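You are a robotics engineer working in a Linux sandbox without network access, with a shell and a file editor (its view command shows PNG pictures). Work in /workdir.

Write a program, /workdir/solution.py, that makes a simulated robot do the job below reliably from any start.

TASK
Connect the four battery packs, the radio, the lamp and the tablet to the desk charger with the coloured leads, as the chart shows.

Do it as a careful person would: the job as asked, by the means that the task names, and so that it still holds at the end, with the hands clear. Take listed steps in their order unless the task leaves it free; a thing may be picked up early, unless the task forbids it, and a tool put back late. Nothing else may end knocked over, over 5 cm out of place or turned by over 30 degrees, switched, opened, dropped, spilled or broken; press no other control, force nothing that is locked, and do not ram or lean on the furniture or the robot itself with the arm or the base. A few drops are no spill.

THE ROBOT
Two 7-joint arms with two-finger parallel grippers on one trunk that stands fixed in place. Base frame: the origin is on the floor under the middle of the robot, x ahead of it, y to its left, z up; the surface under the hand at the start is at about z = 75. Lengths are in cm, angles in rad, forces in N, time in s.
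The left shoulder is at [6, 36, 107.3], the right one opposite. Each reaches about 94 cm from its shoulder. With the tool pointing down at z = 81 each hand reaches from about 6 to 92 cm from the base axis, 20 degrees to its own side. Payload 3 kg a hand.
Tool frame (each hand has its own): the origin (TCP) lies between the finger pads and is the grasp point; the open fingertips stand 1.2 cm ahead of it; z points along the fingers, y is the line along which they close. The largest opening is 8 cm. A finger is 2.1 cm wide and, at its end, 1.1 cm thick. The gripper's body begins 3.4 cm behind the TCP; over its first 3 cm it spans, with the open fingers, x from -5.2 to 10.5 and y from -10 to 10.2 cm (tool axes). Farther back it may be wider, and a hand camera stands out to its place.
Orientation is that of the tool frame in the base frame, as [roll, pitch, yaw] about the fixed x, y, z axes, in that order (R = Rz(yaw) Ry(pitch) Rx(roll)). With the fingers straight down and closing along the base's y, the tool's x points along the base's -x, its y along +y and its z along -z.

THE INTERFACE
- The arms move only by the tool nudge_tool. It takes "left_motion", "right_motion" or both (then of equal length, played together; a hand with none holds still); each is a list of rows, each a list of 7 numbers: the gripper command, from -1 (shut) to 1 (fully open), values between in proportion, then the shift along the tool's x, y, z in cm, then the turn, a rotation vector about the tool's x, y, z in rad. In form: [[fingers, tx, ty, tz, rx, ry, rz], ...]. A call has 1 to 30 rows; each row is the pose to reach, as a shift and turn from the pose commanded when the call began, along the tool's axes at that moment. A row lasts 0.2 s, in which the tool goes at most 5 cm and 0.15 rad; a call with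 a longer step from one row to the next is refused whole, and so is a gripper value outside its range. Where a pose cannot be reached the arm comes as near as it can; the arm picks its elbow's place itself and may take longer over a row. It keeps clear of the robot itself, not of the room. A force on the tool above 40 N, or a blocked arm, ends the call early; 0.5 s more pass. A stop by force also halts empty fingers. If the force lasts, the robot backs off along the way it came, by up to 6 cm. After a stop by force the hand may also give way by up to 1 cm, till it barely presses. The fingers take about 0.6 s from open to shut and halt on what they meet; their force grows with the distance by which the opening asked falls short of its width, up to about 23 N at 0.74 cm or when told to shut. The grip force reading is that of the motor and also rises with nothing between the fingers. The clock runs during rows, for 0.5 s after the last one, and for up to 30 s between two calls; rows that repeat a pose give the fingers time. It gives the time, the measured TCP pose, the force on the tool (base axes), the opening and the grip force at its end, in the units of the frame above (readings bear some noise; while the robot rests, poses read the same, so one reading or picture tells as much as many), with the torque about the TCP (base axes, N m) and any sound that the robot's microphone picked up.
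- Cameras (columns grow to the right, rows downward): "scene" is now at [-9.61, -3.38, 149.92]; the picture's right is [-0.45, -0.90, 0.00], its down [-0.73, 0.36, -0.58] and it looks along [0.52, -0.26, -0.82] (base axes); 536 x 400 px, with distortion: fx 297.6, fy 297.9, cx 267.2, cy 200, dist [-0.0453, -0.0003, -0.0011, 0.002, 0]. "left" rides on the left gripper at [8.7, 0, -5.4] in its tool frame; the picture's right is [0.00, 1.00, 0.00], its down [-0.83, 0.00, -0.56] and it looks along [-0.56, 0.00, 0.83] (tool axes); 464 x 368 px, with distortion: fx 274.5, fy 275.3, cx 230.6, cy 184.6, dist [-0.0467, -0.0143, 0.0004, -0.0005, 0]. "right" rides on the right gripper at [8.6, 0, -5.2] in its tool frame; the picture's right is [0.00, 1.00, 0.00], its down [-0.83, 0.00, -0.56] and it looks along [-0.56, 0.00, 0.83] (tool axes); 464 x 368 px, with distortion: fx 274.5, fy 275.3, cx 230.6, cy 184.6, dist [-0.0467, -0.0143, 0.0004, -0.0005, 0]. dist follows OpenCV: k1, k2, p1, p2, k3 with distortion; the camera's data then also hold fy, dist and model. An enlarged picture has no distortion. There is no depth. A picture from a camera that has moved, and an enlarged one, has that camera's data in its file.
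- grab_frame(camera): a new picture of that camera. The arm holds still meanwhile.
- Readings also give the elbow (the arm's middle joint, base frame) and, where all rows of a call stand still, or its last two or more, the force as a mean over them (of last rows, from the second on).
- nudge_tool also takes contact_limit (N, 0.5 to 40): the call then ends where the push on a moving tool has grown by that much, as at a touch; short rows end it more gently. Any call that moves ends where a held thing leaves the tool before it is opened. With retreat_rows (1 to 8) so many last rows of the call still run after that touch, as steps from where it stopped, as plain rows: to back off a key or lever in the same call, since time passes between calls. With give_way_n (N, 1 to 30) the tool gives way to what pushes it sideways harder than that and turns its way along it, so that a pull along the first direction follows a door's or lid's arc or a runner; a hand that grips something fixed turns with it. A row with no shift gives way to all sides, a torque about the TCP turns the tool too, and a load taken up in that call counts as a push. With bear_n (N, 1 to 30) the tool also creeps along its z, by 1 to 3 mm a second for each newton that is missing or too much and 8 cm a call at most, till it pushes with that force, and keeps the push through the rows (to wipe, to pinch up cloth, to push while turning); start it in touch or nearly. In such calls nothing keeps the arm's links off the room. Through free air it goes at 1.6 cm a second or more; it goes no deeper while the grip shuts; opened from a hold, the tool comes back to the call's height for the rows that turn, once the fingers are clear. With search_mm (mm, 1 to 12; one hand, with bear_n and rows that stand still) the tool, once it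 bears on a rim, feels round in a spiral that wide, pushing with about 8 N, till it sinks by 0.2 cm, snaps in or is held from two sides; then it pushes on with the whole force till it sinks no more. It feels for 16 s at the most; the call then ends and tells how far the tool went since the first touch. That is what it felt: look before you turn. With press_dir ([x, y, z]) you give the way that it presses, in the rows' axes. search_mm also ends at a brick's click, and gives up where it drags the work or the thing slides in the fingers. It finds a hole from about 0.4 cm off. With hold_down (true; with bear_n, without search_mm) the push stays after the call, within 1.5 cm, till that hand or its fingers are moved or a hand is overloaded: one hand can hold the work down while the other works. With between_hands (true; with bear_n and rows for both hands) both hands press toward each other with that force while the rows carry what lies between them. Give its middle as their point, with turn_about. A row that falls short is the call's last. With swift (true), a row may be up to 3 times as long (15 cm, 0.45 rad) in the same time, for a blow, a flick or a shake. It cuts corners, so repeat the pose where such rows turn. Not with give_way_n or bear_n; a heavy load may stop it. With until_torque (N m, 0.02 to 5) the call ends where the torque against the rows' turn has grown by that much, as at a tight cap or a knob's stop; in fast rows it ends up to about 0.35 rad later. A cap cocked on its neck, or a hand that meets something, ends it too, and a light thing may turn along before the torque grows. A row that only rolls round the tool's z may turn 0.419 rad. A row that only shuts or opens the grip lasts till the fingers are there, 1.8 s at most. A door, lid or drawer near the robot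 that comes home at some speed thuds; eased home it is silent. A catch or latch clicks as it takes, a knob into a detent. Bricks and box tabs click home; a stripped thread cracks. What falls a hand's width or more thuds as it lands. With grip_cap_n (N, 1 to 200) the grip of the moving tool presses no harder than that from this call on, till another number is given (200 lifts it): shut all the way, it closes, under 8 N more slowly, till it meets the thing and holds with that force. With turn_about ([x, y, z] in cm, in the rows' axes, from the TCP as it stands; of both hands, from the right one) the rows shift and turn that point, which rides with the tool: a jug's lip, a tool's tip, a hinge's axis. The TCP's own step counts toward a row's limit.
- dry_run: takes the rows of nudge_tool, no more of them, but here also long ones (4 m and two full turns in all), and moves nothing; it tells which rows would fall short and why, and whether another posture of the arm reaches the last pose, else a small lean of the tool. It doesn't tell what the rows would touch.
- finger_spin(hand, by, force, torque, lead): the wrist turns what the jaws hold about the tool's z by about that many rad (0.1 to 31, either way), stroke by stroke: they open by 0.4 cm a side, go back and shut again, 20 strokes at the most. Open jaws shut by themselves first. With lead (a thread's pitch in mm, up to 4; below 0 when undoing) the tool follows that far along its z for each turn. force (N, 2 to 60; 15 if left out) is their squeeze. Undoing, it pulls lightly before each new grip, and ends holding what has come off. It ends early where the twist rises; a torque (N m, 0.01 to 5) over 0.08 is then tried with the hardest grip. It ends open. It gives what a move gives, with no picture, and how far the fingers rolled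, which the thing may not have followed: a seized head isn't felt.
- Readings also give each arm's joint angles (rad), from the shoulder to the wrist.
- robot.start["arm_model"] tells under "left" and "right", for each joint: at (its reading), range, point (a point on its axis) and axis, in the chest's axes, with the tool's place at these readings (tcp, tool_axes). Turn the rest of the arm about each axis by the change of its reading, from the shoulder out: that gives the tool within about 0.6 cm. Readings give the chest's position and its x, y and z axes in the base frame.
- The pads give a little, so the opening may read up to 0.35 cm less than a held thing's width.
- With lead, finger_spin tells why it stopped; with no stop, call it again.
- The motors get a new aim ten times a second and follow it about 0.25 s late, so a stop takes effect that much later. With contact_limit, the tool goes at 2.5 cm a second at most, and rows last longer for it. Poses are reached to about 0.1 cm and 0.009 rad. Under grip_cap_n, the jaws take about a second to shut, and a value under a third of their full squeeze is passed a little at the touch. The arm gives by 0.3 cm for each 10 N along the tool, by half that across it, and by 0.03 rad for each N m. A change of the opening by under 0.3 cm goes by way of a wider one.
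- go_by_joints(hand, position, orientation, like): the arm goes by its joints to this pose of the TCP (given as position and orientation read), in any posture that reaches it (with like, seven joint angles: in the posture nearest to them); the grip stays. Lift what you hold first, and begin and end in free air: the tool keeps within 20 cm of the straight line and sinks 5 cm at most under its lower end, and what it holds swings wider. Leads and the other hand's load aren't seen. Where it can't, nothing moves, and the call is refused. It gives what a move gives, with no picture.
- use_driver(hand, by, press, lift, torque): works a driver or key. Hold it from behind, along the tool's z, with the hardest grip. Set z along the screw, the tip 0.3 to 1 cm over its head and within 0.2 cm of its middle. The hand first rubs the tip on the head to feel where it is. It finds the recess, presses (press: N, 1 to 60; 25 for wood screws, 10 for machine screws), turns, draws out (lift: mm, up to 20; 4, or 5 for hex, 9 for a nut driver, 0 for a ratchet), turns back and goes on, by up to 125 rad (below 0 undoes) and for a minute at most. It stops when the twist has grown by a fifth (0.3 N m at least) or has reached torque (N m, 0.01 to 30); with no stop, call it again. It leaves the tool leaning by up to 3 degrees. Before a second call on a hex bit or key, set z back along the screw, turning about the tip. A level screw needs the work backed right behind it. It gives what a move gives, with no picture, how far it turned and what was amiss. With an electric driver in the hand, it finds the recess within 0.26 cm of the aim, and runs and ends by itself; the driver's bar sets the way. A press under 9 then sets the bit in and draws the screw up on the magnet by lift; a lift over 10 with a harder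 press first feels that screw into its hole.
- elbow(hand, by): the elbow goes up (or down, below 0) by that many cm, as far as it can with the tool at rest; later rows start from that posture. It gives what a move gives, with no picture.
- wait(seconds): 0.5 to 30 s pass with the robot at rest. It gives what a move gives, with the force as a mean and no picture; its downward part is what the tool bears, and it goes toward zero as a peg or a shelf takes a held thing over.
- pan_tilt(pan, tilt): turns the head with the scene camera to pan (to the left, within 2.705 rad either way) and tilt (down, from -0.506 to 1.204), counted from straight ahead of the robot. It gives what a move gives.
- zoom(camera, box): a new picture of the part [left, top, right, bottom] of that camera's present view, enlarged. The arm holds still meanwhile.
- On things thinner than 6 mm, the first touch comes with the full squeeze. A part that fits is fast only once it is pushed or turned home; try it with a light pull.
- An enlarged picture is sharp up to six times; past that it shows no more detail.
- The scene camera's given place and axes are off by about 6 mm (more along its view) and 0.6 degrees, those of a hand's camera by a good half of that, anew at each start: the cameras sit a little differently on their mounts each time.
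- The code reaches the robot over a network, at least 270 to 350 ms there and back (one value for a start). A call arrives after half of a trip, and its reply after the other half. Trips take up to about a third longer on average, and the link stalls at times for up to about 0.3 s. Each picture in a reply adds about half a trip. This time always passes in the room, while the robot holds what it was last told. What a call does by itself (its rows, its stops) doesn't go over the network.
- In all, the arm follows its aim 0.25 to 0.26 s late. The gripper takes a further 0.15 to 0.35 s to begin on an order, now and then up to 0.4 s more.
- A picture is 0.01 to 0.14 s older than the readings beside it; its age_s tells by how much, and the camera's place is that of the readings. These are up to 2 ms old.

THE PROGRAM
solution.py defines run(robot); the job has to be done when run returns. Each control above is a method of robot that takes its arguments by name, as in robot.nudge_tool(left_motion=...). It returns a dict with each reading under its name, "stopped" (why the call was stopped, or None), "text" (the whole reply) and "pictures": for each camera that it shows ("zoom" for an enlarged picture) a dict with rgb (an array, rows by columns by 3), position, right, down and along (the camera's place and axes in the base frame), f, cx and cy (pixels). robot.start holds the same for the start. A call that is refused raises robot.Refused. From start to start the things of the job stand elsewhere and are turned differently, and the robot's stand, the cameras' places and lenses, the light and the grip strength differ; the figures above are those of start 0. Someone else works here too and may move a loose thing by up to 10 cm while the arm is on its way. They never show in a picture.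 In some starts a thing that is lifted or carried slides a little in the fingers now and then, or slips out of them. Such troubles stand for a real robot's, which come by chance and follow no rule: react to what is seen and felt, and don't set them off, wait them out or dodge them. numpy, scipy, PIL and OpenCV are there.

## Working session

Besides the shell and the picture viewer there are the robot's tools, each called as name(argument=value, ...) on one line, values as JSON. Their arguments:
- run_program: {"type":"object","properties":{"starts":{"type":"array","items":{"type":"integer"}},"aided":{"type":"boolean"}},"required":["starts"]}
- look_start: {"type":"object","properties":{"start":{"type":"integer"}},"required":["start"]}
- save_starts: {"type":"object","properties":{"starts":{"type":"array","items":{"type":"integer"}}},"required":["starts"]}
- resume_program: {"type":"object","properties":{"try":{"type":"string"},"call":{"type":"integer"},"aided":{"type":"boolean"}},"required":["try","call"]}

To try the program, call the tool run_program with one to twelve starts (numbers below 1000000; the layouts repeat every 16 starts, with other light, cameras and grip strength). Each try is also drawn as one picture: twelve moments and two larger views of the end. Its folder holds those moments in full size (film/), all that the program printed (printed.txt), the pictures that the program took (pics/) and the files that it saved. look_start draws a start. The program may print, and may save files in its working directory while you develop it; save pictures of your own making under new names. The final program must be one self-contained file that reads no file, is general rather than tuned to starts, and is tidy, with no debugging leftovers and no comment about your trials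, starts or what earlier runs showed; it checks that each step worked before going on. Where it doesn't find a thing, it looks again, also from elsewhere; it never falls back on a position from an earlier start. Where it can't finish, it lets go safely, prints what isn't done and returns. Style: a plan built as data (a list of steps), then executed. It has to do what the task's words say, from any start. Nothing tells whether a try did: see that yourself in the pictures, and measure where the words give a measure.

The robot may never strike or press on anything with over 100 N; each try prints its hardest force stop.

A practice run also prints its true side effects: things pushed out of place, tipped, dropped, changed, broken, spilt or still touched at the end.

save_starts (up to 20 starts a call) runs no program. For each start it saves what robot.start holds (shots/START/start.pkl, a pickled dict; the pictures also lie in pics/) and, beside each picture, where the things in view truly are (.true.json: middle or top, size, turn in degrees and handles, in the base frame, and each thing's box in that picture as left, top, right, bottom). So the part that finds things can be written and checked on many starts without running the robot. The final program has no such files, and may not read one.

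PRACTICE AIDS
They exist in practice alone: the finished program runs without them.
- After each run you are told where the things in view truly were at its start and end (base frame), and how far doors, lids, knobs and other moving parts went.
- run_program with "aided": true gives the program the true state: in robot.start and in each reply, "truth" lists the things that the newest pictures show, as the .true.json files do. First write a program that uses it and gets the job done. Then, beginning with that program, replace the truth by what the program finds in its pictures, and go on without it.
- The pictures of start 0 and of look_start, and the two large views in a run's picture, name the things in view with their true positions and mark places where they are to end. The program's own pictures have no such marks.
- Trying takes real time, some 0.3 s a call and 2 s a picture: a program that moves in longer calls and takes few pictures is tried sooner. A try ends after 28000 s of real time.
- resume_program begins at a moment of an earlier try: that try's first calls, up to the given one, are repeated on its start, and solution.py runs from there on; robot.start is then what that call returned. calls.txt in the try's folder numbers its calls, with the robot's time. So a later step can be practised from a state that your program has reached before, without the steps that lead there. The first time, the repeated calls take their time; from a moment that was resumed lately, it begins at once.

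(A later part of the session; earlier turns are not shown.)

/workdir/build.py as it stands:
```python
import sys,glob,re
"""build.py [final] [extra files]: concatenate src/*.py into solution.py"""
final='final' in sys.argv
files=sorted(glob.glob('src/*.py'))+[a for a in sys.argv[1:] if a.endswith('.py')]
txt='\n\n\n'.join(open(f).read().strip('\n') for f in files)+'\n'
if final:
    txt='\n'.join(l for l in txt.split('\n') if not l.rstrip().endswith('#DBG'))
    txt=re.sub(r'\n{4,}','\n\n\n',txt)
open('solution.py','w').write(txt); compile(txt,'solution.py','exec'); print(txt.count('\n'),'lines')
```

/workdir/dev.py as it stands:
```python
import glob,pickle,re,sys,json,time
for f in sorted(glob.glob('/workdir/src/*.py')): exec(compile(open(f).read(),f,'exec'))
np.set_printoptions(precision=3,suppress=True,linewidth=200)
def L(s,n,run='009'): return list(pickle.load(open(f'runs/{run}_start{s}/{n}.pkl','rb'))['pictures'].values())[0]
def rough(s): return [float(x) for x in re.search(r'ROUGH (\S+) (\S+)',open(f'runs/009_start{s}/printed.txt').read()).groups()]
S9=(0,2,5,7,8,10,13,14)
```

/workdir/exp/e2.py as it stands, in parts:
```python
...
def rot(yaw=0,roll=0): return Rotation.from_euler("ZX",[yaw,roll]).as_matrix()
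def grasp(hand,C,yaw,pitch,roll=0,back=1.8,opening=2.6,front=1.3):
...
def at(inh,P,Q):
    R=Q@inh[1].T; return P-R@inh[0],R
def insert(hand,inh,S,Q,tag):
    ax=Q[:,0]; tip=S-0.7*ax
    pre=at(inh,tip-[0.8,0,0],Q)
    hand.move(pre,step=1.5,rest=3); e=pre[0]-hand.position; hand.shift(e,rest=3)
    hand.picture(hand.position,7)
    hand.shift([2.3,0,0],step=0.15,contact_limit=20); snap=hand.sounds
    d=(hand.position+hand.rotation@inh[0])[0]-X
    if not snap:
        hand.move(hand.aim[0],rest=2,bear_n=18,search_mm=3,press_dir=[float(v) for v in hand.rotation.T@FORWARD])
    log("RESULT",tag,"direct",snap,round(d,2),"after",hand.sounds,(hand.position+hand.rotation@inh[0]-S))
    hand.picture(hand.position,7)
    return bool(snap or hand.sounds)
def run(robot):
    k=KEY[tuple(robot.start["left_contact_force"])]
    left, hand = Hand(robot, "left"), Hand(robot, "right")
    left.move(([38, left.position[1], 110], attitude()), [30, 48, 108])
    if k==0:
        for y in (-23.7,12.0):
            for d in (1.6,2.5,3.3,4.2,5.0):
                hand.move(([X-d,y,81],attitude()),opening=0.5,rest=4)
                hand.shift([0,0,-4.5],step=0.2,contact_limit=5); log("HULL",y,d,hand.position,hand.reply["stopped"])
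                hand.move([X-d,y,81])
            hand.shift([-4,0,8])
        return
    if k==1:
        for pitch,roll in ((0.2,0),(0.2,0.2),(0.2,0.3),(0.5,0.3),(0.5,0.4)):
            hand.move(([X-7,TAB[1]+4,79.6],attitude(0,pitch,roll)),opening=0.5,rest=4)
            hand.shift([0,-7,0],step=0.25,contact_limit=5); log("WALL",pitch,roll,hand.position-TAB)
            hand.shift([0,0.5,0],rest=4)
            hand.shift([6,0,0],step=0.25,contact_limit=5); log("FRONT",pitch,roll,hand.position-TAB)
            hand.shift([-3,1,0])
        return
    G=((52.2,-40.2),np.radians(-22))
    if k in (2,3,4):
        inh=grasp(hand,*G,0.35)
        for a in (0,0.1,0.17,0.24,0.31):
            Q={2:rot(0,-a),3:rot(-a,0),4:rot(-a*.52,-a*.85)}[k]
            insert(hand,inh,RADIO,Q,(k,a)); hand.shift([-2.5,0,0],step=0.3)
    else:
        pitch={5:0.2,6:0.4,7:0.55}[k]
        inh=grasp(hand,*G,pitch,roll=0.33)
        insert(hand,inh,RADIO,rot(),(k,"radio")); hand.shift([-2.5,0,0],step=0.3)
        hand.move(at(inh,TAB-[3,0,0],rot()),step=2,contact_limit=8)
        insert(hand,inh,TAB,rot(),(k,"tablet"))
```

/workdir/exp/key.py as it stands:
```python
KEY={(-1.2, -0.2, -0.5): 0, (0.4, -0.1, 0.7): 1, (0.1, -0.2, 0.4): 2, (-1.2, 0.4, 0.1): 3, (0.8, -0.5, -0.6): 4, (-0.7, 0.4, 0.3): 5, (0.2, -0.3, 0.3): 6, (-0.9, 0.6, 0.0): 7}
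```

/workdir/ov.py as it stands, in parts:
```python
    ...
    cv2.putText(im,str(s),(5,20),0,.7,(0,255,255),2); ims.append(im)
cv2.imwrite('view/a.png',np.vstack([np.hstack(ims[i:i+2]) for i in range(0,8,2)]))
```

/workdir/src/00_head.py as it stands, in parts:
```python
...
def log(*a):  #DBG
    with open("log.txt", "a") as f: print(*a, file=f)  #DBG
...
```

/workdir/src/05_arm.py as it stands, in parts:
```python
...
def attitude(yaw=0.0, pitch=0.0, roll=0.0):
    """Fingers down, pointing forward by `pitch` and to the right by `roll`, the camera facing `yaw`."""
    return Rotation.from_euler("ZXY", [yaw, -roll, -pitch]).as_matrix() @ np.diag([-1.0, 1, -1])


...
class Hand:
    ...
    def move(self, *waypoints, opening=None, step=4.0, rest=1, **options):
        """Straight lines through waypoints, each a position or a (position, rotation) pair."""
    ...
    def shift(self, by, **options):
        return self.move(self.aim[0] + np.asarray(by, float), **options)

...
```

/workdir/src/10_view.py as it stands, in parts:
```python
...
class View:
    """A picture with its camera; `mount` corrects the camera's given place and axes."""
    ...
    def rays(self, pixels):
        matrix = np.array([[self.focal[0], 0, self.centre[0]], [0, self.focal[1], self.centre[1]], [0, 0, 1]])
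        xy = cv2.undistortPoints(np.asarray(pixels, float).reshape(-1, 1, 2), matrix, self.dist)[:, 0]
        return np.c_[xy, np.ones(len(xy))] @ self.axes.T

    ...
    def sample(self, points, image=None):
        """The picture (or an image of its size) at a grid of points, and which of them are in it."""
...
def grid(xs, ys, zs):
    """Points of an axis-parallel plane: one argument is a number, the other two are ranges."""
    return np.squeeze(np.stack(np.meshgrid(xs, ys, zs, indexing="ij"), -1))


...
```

run_program(starts=[0,16,32,48,64,80,96,112])

```text
start 0: the program ran to its end; ended at 87 s after 33 calls; force stops 0; side effects: none; picture: runs/012_start0/film.png
truly, at the start (base frame, cm): yellow charging lead middle [34.5, 1.0, 75.2]; yellow barrel plug middle [46.7, 2.2, 75.5], turned -95.0 degrees; yellow barrel plug middle [46.3, -2.6, 75.5], turned -95.0 degrees; black charging lead middle [41.4, -8.7, 75.2]; black barrel plug middle [52.7, -3.7, 75.5], turned -77.0 degrees; black barrel plug middle [53.8, -8.4, 75.5], turned -77.0 degrees; red charging lead middle [37.9, -17.7, 75.2]; red barrel plug middle [49.4, -13.0, 75.5], turned -79.0 degrees; red barrel plug middle [50.1, -17.8, 75.5], turned -80.0 degrees; blue charging lead middle [32.5, -24.7, 75.3]; blue barrel plug middle [44.0, -26.0, 75.5], turned -111.0 degrees; blue barrel plug middle [44.0, -30.7, 75.5], turned -111.0 degrees; green charging lead middle [41.9, -33.6, 75.2]; green flat plug middle [54.1, -35.8, 75.4], turned -111.0 degrees; green small plug middle [52.2, -40.2, 75.4], turned -112.0 degrees; orange charging lead middle [33.3, -44.0, 75.2]
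truly, at the end (base frame, cm): yellow charging lead middle [34.5, 1.0, 75.2]; yellow barrel plug middle [46.7, 2.2, 75.5], turned -95.0 degrees; yellow barrel plug middle [46.3, -2.6, 75.5], turned -95.0 degrees; black charging lead middle [41.4, -8.7, 75.2]; black barrel plug middle [52.7, -3.7, 75.5], turned -77.0 degrees; black barrel plug middle [53.8, -8.4, 75.5], turned -77.0 degrees; red charging lead middle [37.9, -17.7, 75.2]; red barrel plug middle [49.4, -13.0, 75.5], turned -79.0 degrees; red barrel plug middle [50.1, -17.8, 75.5], turned -80.0 degrees; blue charging lead middle [32.5, -24.7, 75.3]; blue barrel plug middle [44.0, -26.0, 75.5], turned -111.0 degrees; blue barrel plug middle [44.0, -30.7, 75.5], turned -111.0 degrees; green charging lead middle [41.9, -33.6, 75.2]; green flat plug middle [54.1, -35.8, 75.4], turned -111.0 degrees; green small plug middle [52.2, -40.2, 75.4], turned -112.0 degrees; orange charging lead middle [33.3, -44.0, 75.2]

start 16: the program ran to its end; ended at 78 s after 26 calls; force stops 0; side effects: none; picture: runs/012_start16/film.png
truly, at the start (base frame, cm): yellow charging lead middle [34.5, 1.0, 75.2]; yellow barrel plug middle [46.7, 2.2, 75.5], turned -95.0 degrees; yellow barrel plug middle [46.3, -2.6, 75.5], turned -95.0 degrees; black charging lead middle [41.4, -8.7, 75.2]; black barrel plug middle [52.7, -3.7, 75.5], turned -77.0 degrees; black barrel plug middle [53.8, -8.4, 75.5], turned -77.0 degrees; red charging lead middle [37.9, -17.7, 75.2]; red barrel plug middle [49.4, -13.0, 75.5], turned -79.0 degrees; red barrel plug middle [50.1, -17.8, 75.5], turned -80.0 degrees; blue charging lead middle [32.5, -24.7, 75.3]; blue barrel plug middle [44.0, -26.0, 75.5],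 turned -111.0 degrees; blue barrel plug middle [44.0, -30.7, 75.5], turned -111.0 degrees; green charging lead middle [41.9, -33.6, 75.2]; green flat plug middle [54.1, -35.8, 75.4], turned -111.0 degrees; green small plug middle [52.2, -40.2, 75.4], turned -112.0 degrees; orange charging lead middle [33.3, -44.0, 75.2]
truly, at the end (base frame, cm): yellow charging lead middle [34.5, 1.0, 75.2]; yellow barrel plug middle [46.7, 2.2, 75.5], turned -95.0 degrees; yellow barrel plug middle [46.3, -2.6, 75.5], turned -95.0 degrees; black charging lead middle [41.4, -8.7, 75.2]; black barrel plug middle [52.7, -3.7, 75.5], turned -77.0 degrees; black barrel plug middle [53.8, -8.4, 75.5], turned -77.0 degrees; red charging lead middle [37.9, -17.7, 75.2]; red barrel plug middle [49.4, -13.0, 75.5], turned -79.0 degrees; red barrel plug middle [50.1, -17.8, 75.5], turned -80.0 degrees; blue charging lead middle [32.5, -24.7, 75.3]; blue barrel plug middle [44.0, -26.0, 75.5], turned -111.0 degrees; blue barrel plug middle [44.0, -30.7, 75.5], turned -111.0 degrees; green charging lead middle [41.9, -33.6, 75.2]; green flat plug middle [54.1, -35.8, 75.4], turned -111.0 degrees; orange charging lead middle [33.3, -44.0, 75.2]; grey sock tub middle [39.0, 44.0, 76.7], turned -90.0 degrees

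start 32: the program ran to its end; ended at 127 s after 44 calls; force stops 4, the hardest at 40 N; side effects: none; picture: runs/012_start32/film.png
truly, at the start (base frame, cm): yellow charging lead middle [34.5, 1.0, 75.2]; yellow barrel plug middle [46.7, 2.2, 75.5], turned -95.0 degrees; yellow barrel plug middle [46.3, -2.6, 75.5], turned -95.0 degrees; black charging lead middle [41.4, -8.7, 75.2]; black barrel plug middle [52.7, -3.7, 75.5], turned -77.0 degrees; black barrel plug middle [53.8, -8.4, 75.5], turned -77.0 degrees; red charging lead middle [37.9, -17.7, 75.2]; red barrel plug middle [49.4, -13.0, 75.5], turned -79.0 degrees; red barrel plug middle [50.1, -17.8, 75.5], turned -80.0 degrees; blue charging lead middle [32.5, -24.7, 75.3]; blue barrel plug middle [44.0, -26.0, 75.5], turned -111.0 degrees; blue barrel plug middle [44.0, -30.7, 75.5], turned -111.0 degrees; green charging lead middle [41.9, -33.6, 75.2]; green flat plug middle [54.1, -35.8, 75.4], turned -111.0 degrees; green small plug middle [52.2, -40.2, 75.4], turned -112.0 degrees; orange charging lead middle [33.3, -44.0, 75.2]
truly, at the end (base frame, cm): yellow charging lead middle [34.5, 1.0, 75.2]; yellow barrel plug middle [46.7, 2.2, 75.5], turned -95.0 degrees; yellow barrel plug middle [46.3, -2.6, 75.5], turned -95.0 degrees; black charging lead middle [41.4, -8.7, 75.2]; black barrel plug middle [52.7, -3.7, 75.5], turned -77.0 degrees; black barrel plug middle [53.8, -8.4, 75.5], turned -77.0 degrees; red charging lead middle [37.9, -17.7, 75.2]; red barrel plug middle [49.4, -13.0, 75.5], turned -79.0 degrees; red barrel plug middle [50.1, -17.8, 75.5], turned -80.0 degrees; blue charging lead middle [32.5, -24.7, 75.3]; blue barrel plug middle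 [44.0, -26.0, 75.5], turned -111.0 degrees; blue barrel plug middle [44.0, -30.7, 75.5], turned -111.0 degrees; green charging lead middle [41.9, -33.6, 75.2]; green flat plug middle [54.1, -35.8, 75.4], turned -111.0 degrees; green small plug middle [52.2, -40.2, 75.4], turned -112.0 degrees; orange charging lead middle [33.3, -44.0, 75.2]

start 48: the program ran to its end; ended at 130 s after 44 calls; force stops 2, the hardest at 40 N; side effects: none; picture: runs/012_start48/film.png
truly, at the start (base frame, cm): yellow charging lead middle [34.5, 1.0, 75.2]; yellow barrel plug middle [46.7, 2.2, 75.5], turned -95.0 degrees; yellow barrel plug middle [46.3, -2.6, 75.5], turned -95.0 degrees; black charging lead middle [41.4, -8.7, 75.2]; black barrel plug middle [52.7, -3.7, 75.5], turned -77.0 degrees; black barrel plug middle [53.8, -8.4, 75.5], turned -77.0 degrees; red charging lead middle [37.9, -17.7, 75.2]; red barrel plug middle [49.4, -13.0, 75.5], turned -79.0 degrees; red barrel plug middle [50.1, -17.8, 75.5], turned -80.0 degrees; blue charging lead middle [32.5, -24.7, 75.3]; blue barrel plug middle [44.0, -26.0, 75.5], turned -111.0 degrees; blue barrel plug middle [44.0, -30.7, 75.5], turned -111.0 degrees; green charging lead middle [41.9, -33.6, 75.2]; green flat plug middle [54.1, -35.8, 75.4], turned -111.0 degrees; green small plug middle [52.2, -40.2, 75.4], turned -112.0 degrees; orange charging lead middle [33.3, -44.0, 75.2]
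truly, at the end (base frame, cm): yellow charging lead middle [34.5, 1.0, 75.2]; yellow barrel plug middle [46.7, 2.2, 75.5], turned -95.0 degrees; yellow barrel plug middle [46.3, -2.6, 75.5], turned -95.0 degrees; black charging lead middle [41.4, -8.7, 75.2]; black barrel plug middle [52.7, -3.7, 75.5], turned -77.0 degrees; black barrel plug middle [53.8, -8.4, 75.5], turned -77.0 degrees; red charging lead middle [37.9, -17.7, 75.2]; red barrel plug middle [49.4, -13.0, 75.5], turned -79.0 degrees; red barrel plug middle [50.1, -17.8, 75.5], turned -80.0 degrees; blue charging lead middle [32.5, -24.7, 75.3]; blue barrel plug middle [44.0, -26.0, 75.5], turned -111.0 degrees; green charging lead middle [41.9, -33.6, 75.2]; green flat plug middle [54.1, -35.8, 75.4], turned -111.0 degrees; green small plug middle [52.2, -40.2, 75.4], turned -112.0 degrees; orange charging lead middle [33.3, -44.0, 75.2]; orange flat plug middle [45.2, -47.2, 75.4], turned -116.0 degrees

start 64: the program ran to its end; ended at 114 s after 44 calls; force stops 4, the hardest at 40 N; side effects: none; picture: runs/012_start64/film.png
truly, at the start (base frame, cm): yellow charging lead middle [34.5, 1.0, 75.2]; yellow barrel plug middle [46.7, 2.2, 75.5], turned -95.0 degrees; yellow barrel plug middle [46.3, -2.6, 75.5], turned -95.0 degrees; black charging lead middle [41.4, -8.7, 75.2]; black barrel plug middle [52.7, -3.7, 75.5], turned -77.0 degrees; black barrel plug middle [53.8, -8.4, 75.5], turned -77.0 degrees; red charging lead middle [37.9, -17.7, 75.2]; red barrel plug middle [49.4, -13.0, 75.5], turned -79.0 degrees; red barrel plug middle [50.1, -17.8, 75.5], turned -80.0 degrees; blue charging lead middle [32.5, -24.7, 75.3]; blue barrel plug middle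 [44.0, -26.0, 75.5], turned -111.0 degrees; blue barrel plug middle [44.0, -30.7, 75.5], turned -111.0 degrees; green charging lead middle [41.9, -33.6, 75.2]; green flat plug middle [54.1, -35.8, 75.4], turned -111.0 degrees; green small plug middle [52.2, -40.2, 75.4], turned -112.0 degrees; orange charging lead middle [33.3, -44.0, 75.2]
truly, at the end (base frame, cm): yellow charging lead middle [34.5, 1.0, 75.2]; yellow barrel plug middle [46.7, 2.2, 75.5], turned -95.0 degrees; yellow barrel plug middle [46.3, -2.6, 75.5], turned -95.0 degrees; black charging lead middle [41.4, -8.7, 75.2]; black barrel plug middle [52.7, -3.7, 75.5], turned -77.0 degrees; black barrel plug middle [53.8, -8.4, 75.5], turned -77.0 degrees; red charging lead middle [37.9, -17.7, 75.2]; red barrel plug middle [49.4, -13.0, 75.5], turned -79.0 degrees; red barrel plug middle [50.1, -17.8, 75.5], turned -80.0 degrees; blue charging lead middle [32.5, -24.7, 75.3]; blue barrel plug middle [44.0, -26.0, 75.5], turned -111.0 degrees; blue barrel plug middle [44.0, -30.7, 75.5], turned -111.0 degrees; green charging lead middle [41.9, -33.6, 75.2]; green flat plug middle [54.1, -35.8, 75.4], turned -111.0 degrees; green small plug middle [52.2, -40.2, 75.4], turned -112.0 degrees; orange charging lead middle [33.3, -44.0, 75.2]

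start 80: the program ran to its end; ended at 59 s after 24 calls; force stops 3, the hardest at 51 N; side effects: none; picture: runs/012_start80/film.png
truly, at the start (base frame, cm): yellow charging lead middle [34.5, 1.0, 75.2]; yellow barrel plug middle [46.7, 2.2, 75.5], turned -95.0 degrees; yellow barrel plug middle [46.3, -2.6, 75.5], turned -95.0 degrees; black charging lead middle [41.4, -8.7, 75.2]; black barrel plug middle [52.7, -3.7, 75.5], turned -77.0 degrees; black barrel plug middle [53.8, -8.4, 75.5], turned -77.0 degrees; red charging lead middle [37.9, -17.7, 75.2]; red barrel plug middle [49.4, -13.0, 75.5], turned -79.0 degrees; red barrel plug middle [50.1, -17.8, 75.5], turned -80.0 degrees; blue charging lead middle [32.5, -24.7, 75.3]; blue barrel plug middle [44.0, -26.0, 75.5], turned -111.0 degrees; blue barrel plug middle [44.0, -30.7, 75.5], turned -111.0 degrees; green charging lead middle [41.9, -33.6, 75.2]; green flat plug middle [54.1, -35.8, 75.4], turned -111.0 degrees; green small plug middle [52.2, -40.2, 75.4], turned -112.0 degrees; orange charging lead middle [33.3, -44.0, 75.2]
truly, at the end (base frame, cm): yellow charging lead middle [34.5, 1.0, 75.2]; yellow barrel plug middle [46.7, 2.2, 75.5], turned -95.0 degrees; yellow barrel plug middle [46.3, -2.6, 75.5], turned -95.0 degrees; black charging lead middle [41.4, -8.7, 75.2]; black barrel plug middle [52.7, -3.7, 75.5], turned -77.0 degrees; black barrel plug middle [53.8, -8.4, 75.5], turned -77.0 degrees; red charging lead middle [37.9, -17.7, 75.2]; red barrel plug middle [49.4, -13.0, 75.5], turned -79.0 degrees; red barrel plug middle [50.1, -17.8, 75.5], turned -80.0 degrees; blue charging lead middle [32.5, -24.7, 75.3]; blue barrel plug middle [44.0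, -26.0, 75.5], turned -111.0 degrees; blue barrel plug middle [44.0, -30.7, 75.5], turned -111.0 degrees; green charging lead middle [41.9, -33.6, 75.2]; green flat plug middle [54.1, -35.8, 75.4], turned -111.0 degrees; orange charging lead middle [33.3, -44.0, 75.2]; orange flat plug middle [45.2, -47.2, 75.4], turned -116.0 degrees

start 96: the program ran to its end; ended at 65 s after 24 calls; force stops 3, the hardest at 46 N; side effects: none; picture: runs/012_start96/film.png
truly, at the start (base frame, cm): yellow charging lead middle [34.5, 1.0, 75.2]; yellow barrel plug middle [46.7, 2.2, 75.5], turned -95.0 degrees; yellow barrel plug middle [46.3, -2.6, 75.5], turned -95.0 degrees; black charging lead middle [41.4, -8.7, 75.2]; black barrel plug middle [52.7, -3.7, 75.5], turned -77.0 degrees; black barrel plug middle [53.8, -8.4, 75.5], turned -77.0 degrees; red charging lead middle [37.9, -17.7, 75.2]; red barrel plug middle [49.4, -13.0, 75.5], turned -79.0 degrees; red barrel plug middle [50.1, -17.8, 75.5], turned -80.0 degrees; blue charging lead middle [32.5, -24.7, 75.3]; blue barrel plug middle [44.0, -26.0, 75.5], turned -111.0 degrees; blue barrel plug middle [44.0, -30.7, 75.5], turned -111.0 degrees; green charging lead middle [41.9, -33.6, 75.2]; green flat plug middle [54.1, -35.8, 75.4], turned -111.0 degrees; green small plug middle [52.2, -40.2, 75.4], turned -112.0 degrees; orange charging lead middle [33.3, -44.0, 75.2]
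truly, at the end (base frame, cm): yellow charging lead middle [34.5, 1.0, 75.2]; yellow barrel plug middle [46.7, 2.2, 75.5], turned -95.0 degrees; yellow barrel plug middle [46.3, -2.6, 75.5], turned -95.0 degrees; black charging lead middle [41.4, -8.7, 75.2]; black barrel plug middle [52.7, -3.7, 75.5], turned -77.0 degrees; black barrel plug middle [53.8, -8.4, 75.5], turned -77.0 degrees; red charging lead middle [37.9, -17.7, 75.2]; red barrel plug middle [49.4, -13.0, 75.5], turned -79.0 degrees; red barrel plug middle [50.1, -17.8, 75.5], turned -80.0 degrees; blue charging lead middle [32.5, -24.7, 75.3]; green charging lead middle [41.9, -33.6, 75.2]; green flat plug middle [54.1, -35.8, 75.4], turned -111.0 degrees; orange charging lead middle [33.3, -44.0, 75.2]; orange flat plug middle [45.2, -47.2, 75.4], turned -116.0 degrees; purple flat plug middle [41.4, -56.6, 75.4], turned -122.0 degrees; charging chart middle [74.9, -26.0, 93.4], turned -92.0 degrees

start 112: the program ran to its end; ended at 57 s after 24 calls; force stops 2, the hardest at 40 N; side effects: none; picture: runs/012_start112/film.png
truly, at the start (base frame, cm): yellow charging lead middle [34.5, 1.0, 75.2]; yellow barrel plug middle [46.7, 2.2, 75.5], turned -95.0 degrees; yellow barrel plug middle [46.3, -2.6, 75.5], turned -95.0 degrees; black charging lead middle [41.4, -8.7, 75.2]; black barrel plug middle [52.7, -3.7, 75.5], turned -77.0 degrees; black barrel plug middle [53.8, -8.4, 75.5], turned -77.0 degrees; red charging lead middle [37.9, -17.7, 75.2]; red barrel plug middle [49.4, -13.0, 75.5], turned -79.0 degrees; red barrel plug middle [50.1, -17.8, 75.5], turned -80.0 degrees; blue charging lead middle [32.5, -24.7, 75.3]; blue barrel plug middle [44.0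, -26.0, 75.5], turned -111.0 degrees; blue barrel plug middle [44.0, -30.7, 75.5], turned -111.0 degrees; green charging lead middle [41.9, -33.6, 75.2]; green flat plug middle [54.1, -35.8, 75.4], turned -111.0 degrees; green small plug middle [52.2, -40.2, 75.4], turned -112.0 degrees; orange charging lead middle [33.3, -44.0, 75.2]
truly, at the end (base frame, cm): yellow charging lead middle [34.5, 1.0, 75.2]; yellow barrel plug middle [46.7, 2.2, 75.5], turned -95.0 degrees; yellow barrel plug middle [46.3, -2.6, 75.5], turned -95.0 degrees; black charging lead middle [41.4, -8.7, 75.2]; black barrel plug middle [52.7, -3.7, 75.5], turned -77.0 degrees; black barrel plug middle [53.8, -8.4, 75.5], turned -77.0 degrees; red charging lead middle [37.9, -17.7, 75.2]; red barrel plug middle [49.4, -13.0, 75.5], turned -79.0 degrees; red barrel plug middle [50.1, -17.8, 75.5], turned -80.0 degrees; blue charging lead middle [32.5, -24.7, 75.3]; blue barrel plug middle [44.0, -26.0, 75.5], turned -111.0 degrees; blue barrel plug middle [44.0, -30.7, 75.5], turned -111.0 degrees; green charging lead middle [41.9, -33.6, 75.2]; green flat plug middle [54.1, -35.8, 75.4], turned -111.0 degrees; green small plug middle [52.2, -40.2, 75.4], turned -112.0 degrees; orange charging lead middle [33.3, -44.0, 75.2]
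```

```bash
cd /workdir && for s in 0 16; do grep -v "^    " runs/012_start$s/log.txt | cut -c1-220; done; head -16 runs/012_start32/log.txt | cut -c1-200 | sed 's/ q \[[^]]*\]//'
```

```text
HULL -23.7 1.6 [ 54.84 -23.74  79.04] stopped in row 12 (right hand): the force on the tool changed by as much as was asked; the commanded pose now lies on the row's line, as far along as the tool got
HULL -23.7 2.5 [ 54.04 -23.67  78.74] stopped in row 14 (right hand): the force on the tool changed by as much as was asked; the commanded pose now lies on the row's line, as far along as the tool got
HULL -23.7 3.3 [ 53.09 -23.73  78.15] stopped in row 17 (right hand): the force on the tool changed by as much as was asked; the commanded pose now lies on the row's line, as far along as the tool got
HULL -23.7 4.2 [ 52.46 -23.61  77.62] stopped in row 18 (right hand): the force on the tool changed by as much as was asked; the commanded pose now lies on the row's line, as far along as the tool got
HULL -23.7 5.0 [ 51.39 -23.73  77.07] stopped in row 23 (right hand): the force on the tool changed by as much as was asked; the commanded pose now lies on the row's line, as far along as the tool got
HULL 12.0 1.6 [55.1  11.99 78.59] stopped in row 14 (right hand): the force on the tool changed by as much as was asked; the commanded pose now lies on the row's line, as far along as the tool got
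HULL 12.0 2.5 [53.98 11.92 78.56] stopped in row 15 (right hand): the force on the tool changed by as much as was asked; the commanded pose now lies on the row's line, as far along as the tool got
HULL 12.0 3.3 [53.1  12.11 77.29] stopped in row 22 (right hand): the force on the tool changed by as much as was asked; the commanded pose now lies on the row's line, as far along as the tool got
HULL 12.0 4.2 [52.29 12.01 76.57] None
HULL 12.0 5.0 [51.54 11.92 76.52] None
WALL 0.2 0 [-7.02  1.43  1.  ]
FRONT 0.2 0 [-3.37  1.9   0.99]
WALL 0.2 0.2 [-7.05 -0.03  1.01]
FRONT 0.2 0.2 [-3.47  0.53  1.01]
WALL 0.2 0.3 [-6.96 -0.59  0.96]
FRONT 0.2 0.3 [-3.57 -0.11  0.94]
WALL 0.5 0.3 [-7.03 -0.21  1.09]
FRONT 0.5 0.3 [-1.46  0.3   1.09]
WALL 0.5 0.4 [-7.01 -0.68  0.98]
FRONT 0.5 0.4 [-1.48 -0.23  1.05]
    5s run [ 29.82  48.13 108.29] [-0.  0.  0.] err [-0.18  0.13  0.29] F [-0.3, -0.1, 0.4] w 8.01  
    8s grasp [ 51.74 -39.98  85.52] [-0.39  0.    0.35] err [0.   0.03 0.02] F [-0.4, 0.0, -0.2] w 2.61  
    10s grasp [ 51.73 -40.08  78.2 ] [-0.38  0.    0.35] err [-0.01 -0.07  0.1 ] F [0.1, 0.3, 0.2] w 2.61  
    12s grasp [ 51.74 -39.97  77.59] [-0.39  0.    0.35] err [0.   0.04 1.69] F [0.2, -0.1, 0.2] w 2.61 stopped in row 5 (right hand): the force on the tool cha
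    13s grasp [ 51.74 -39.98  77.6 ] [-0.39  0.    0.35] err [ 0.   -0.01 -0.07] F [-0.6, -0.9, 0.7] w 2.61  
    15s grasp [ 51.74 -39.98  77.6 ] [-0.39  0.    0.35] err [ 0.   -0.01 -0.07] F [0.3, 0.8, -0.4] w 0.0  
grasp [-0.96  0.    2.64] 0.0
    18s grasp [ 50.7  -40.07  82.73] [-0.39  0.    0.35] err [-0.04 -0.1   0.06] F [0.0, -0.6, 0.5] w 0.0  
    21s insert [ 53.09 -41.76  80.67] [-0.    0.    0.35] err [-0.1  -0.05 -0.08] F [-0.2, -0.1, 0.8] w 0.0  
    23s insert [ 53.18 -41.81  80.66] [-0.    0.    0.35] err [-0.11 -0.14 -0.17] F [0.9, 0.1, 0.8] w 0.0  
    28s insert [ 55.12 -41.75  80.72] [-0.    0.    0.35] err [-0.47 -0.08 -0.11] F [-13.2, -0.9, 3.6] w 0.0  
    38s insert [ 55.12 -42.24  81.37] [-0.01 -0.07  0.34] err [-0.47 -0.57  0.54] F [-6.7, -2.0, -2.3] w 0.0  ['the right tool went since the first touch: [0.0
RESULT (2, 0) direct [] 0.42 after [] [ 0.41 -0.38  0.61]
    41s run [ 52.89 -42.21  81.56] [-0.   -0.07  0.35] err [0.27 0.03 0.19] F [-0.3, 0.0, 0.5] w 0.0  
    43s insert [ 53.55 -41.53  80.91] [0.   0.1  0.36] err [ 0.36 -0.03  0.17] F [-0.1, 0.0, -0.5] w 0.0  
    45s insert [ 53.18 -41.44  80.76] [0.   0.1  0.36] err [0.35 0.03 0.19] F [0.9, -0.1, -0.1] w 0.0  
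```

```bash
cd /workdir && cat > t3.py <<'E'
from dev import *
m,S=pickle.load(open('runs/010_start0/cal.pkl','rb'))
V=[View(p,m) for p in pickle.load(open('runs/010_start0/views.pkl','rb'))]
ims=[]
for i,yc in ((1,-4),(3,-21),(6,-38),(7,-52)):
    G=np.transpose(grid(56.5,np.arange(yc+14,yc-14,-.03),np.arange(89,74,-.03)),(1,0,2))
    im,ok=V[i].sample(G); im=np.clip(im*1.7*ok[...,None],0,255).astype(np.uint8)[...,::-1].copy()
    for z in range(75,89):
        r=int((89-z)/.03); cv2.putText(im,str(z),(0,r+4),0,.4,(0,255,255),1)
        for u in range(0,930,int(1/.03)): cv2.circle(im,(u,r),1,(0,255,255),-1)
    ims.append(im)
cv2.imwrite('view/a.png',np.vstack([np.hstack(ims[:2]),np.hstack(ims[2:])]))
def tri(obs):
    A=np.zeros((3,3));b=np.zeros(3)
    for i,px in obs:
        d=V[i].rays([px])[0]; d/=np.linalg.norm(d); M=np.eye(3)-np.outer(d,d); A+=M; b+=M@V[i].position
    return np.linalg.solve(A,b)
print('LAMP P',tri([(7,((1285-928)/2,709/2)),(8,(557/2,(1462-748)/2))]),'L',tri([(7,((1403-928)/2,722/2)),(8,(728/2,(1408-748)/2))]))
E
python t3.py
```

```text
LAMP P [ 59.979 -52.978  86.359] L [ 60.758 -49.879  86.038]
```

View /workdir/view/a.png

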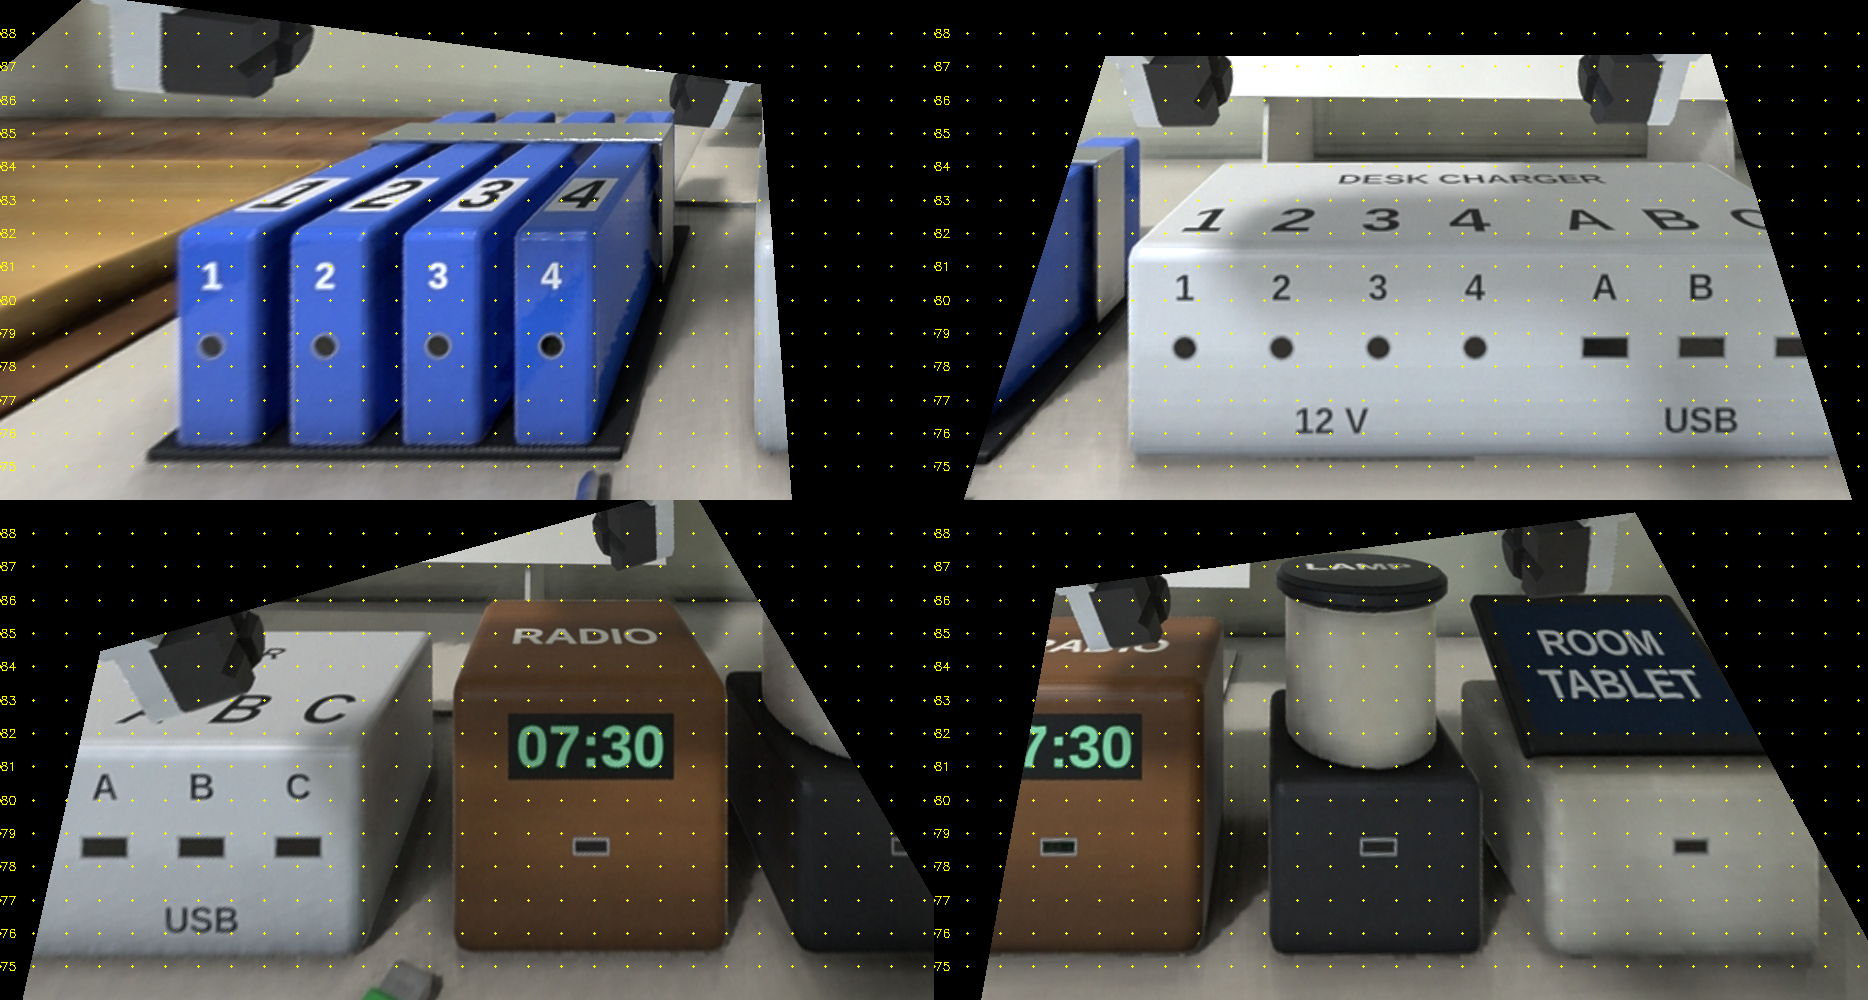

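```bash
cd /workdir && python - <<'E'
s=open('exp/e2.py').read()
a=s.index('    if k==0:'); 
s=s[:a]+'''    if k==0:
        for x in (56.5-7.5,56.5-3.5,58.5):
            for d in (1.6,2.5,3.4,4.3):
                hand.move(([x,4.9+d,82],attitude(-1.571)),opening=0.5,rest=4)
                hand.shift([0,0,-5.5],step=0.2,contact_limit=5); log("HULL",x,d,hand.position-[56.5,4.9,82.1])
                hand.move([x,4.9+d,82])
        return
    inh=grasp(hand,(52.2,-40.0),0,0.4)
    if k in (1,2,3):
        for a in (0,0.1,0.17,0.24,0.31):
            Q={1:rot(0,-a),2:rot(-a,0),3:rot(-a*.52,-a*.85)}[k]
            insert(hand,inh,RADIO,Q,(k,a)); hand.shift([-2.5,0,0],step=0.3)
    else:
        hand.move(at(inh,np.array([53,-46,77]),rot()),step=1.5); hand.shift([0,0,-1.5],step=0.4); hand.move(hand.aim[0],opening=2.4,rest=3); hand.shift([0,0,5])
        pitch,roll={4:(0.4,0.27),5:(0.5,0.27),6:(0.4,0.35),7:(0.5,0.35)}[k]
        inh=grasp(hand,(51.7,-46),0,pitch,roll=roll)
        insert(hand,inh,RADIO,rot(),(k,"radio")); hand.shift([-2.5,0,0],step=0.3)
        hand.move(at(inh,TAB-[3,0,0],rot()),step=2,contact_limit=8)
        insert(hand,inh,TAB,rot(),(k,"tablet"))
'''
s=s.replace("e=pre[0]-hand.position; hand.shift(e,rest=3)","hand.aim=hand.position,hand.rotation; hand.move(pre,rest=3)")
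open('exp/e2.py','w').write(s)
E
python build.py exp/key.py exp/e2.py
```

```text
426 lines
```

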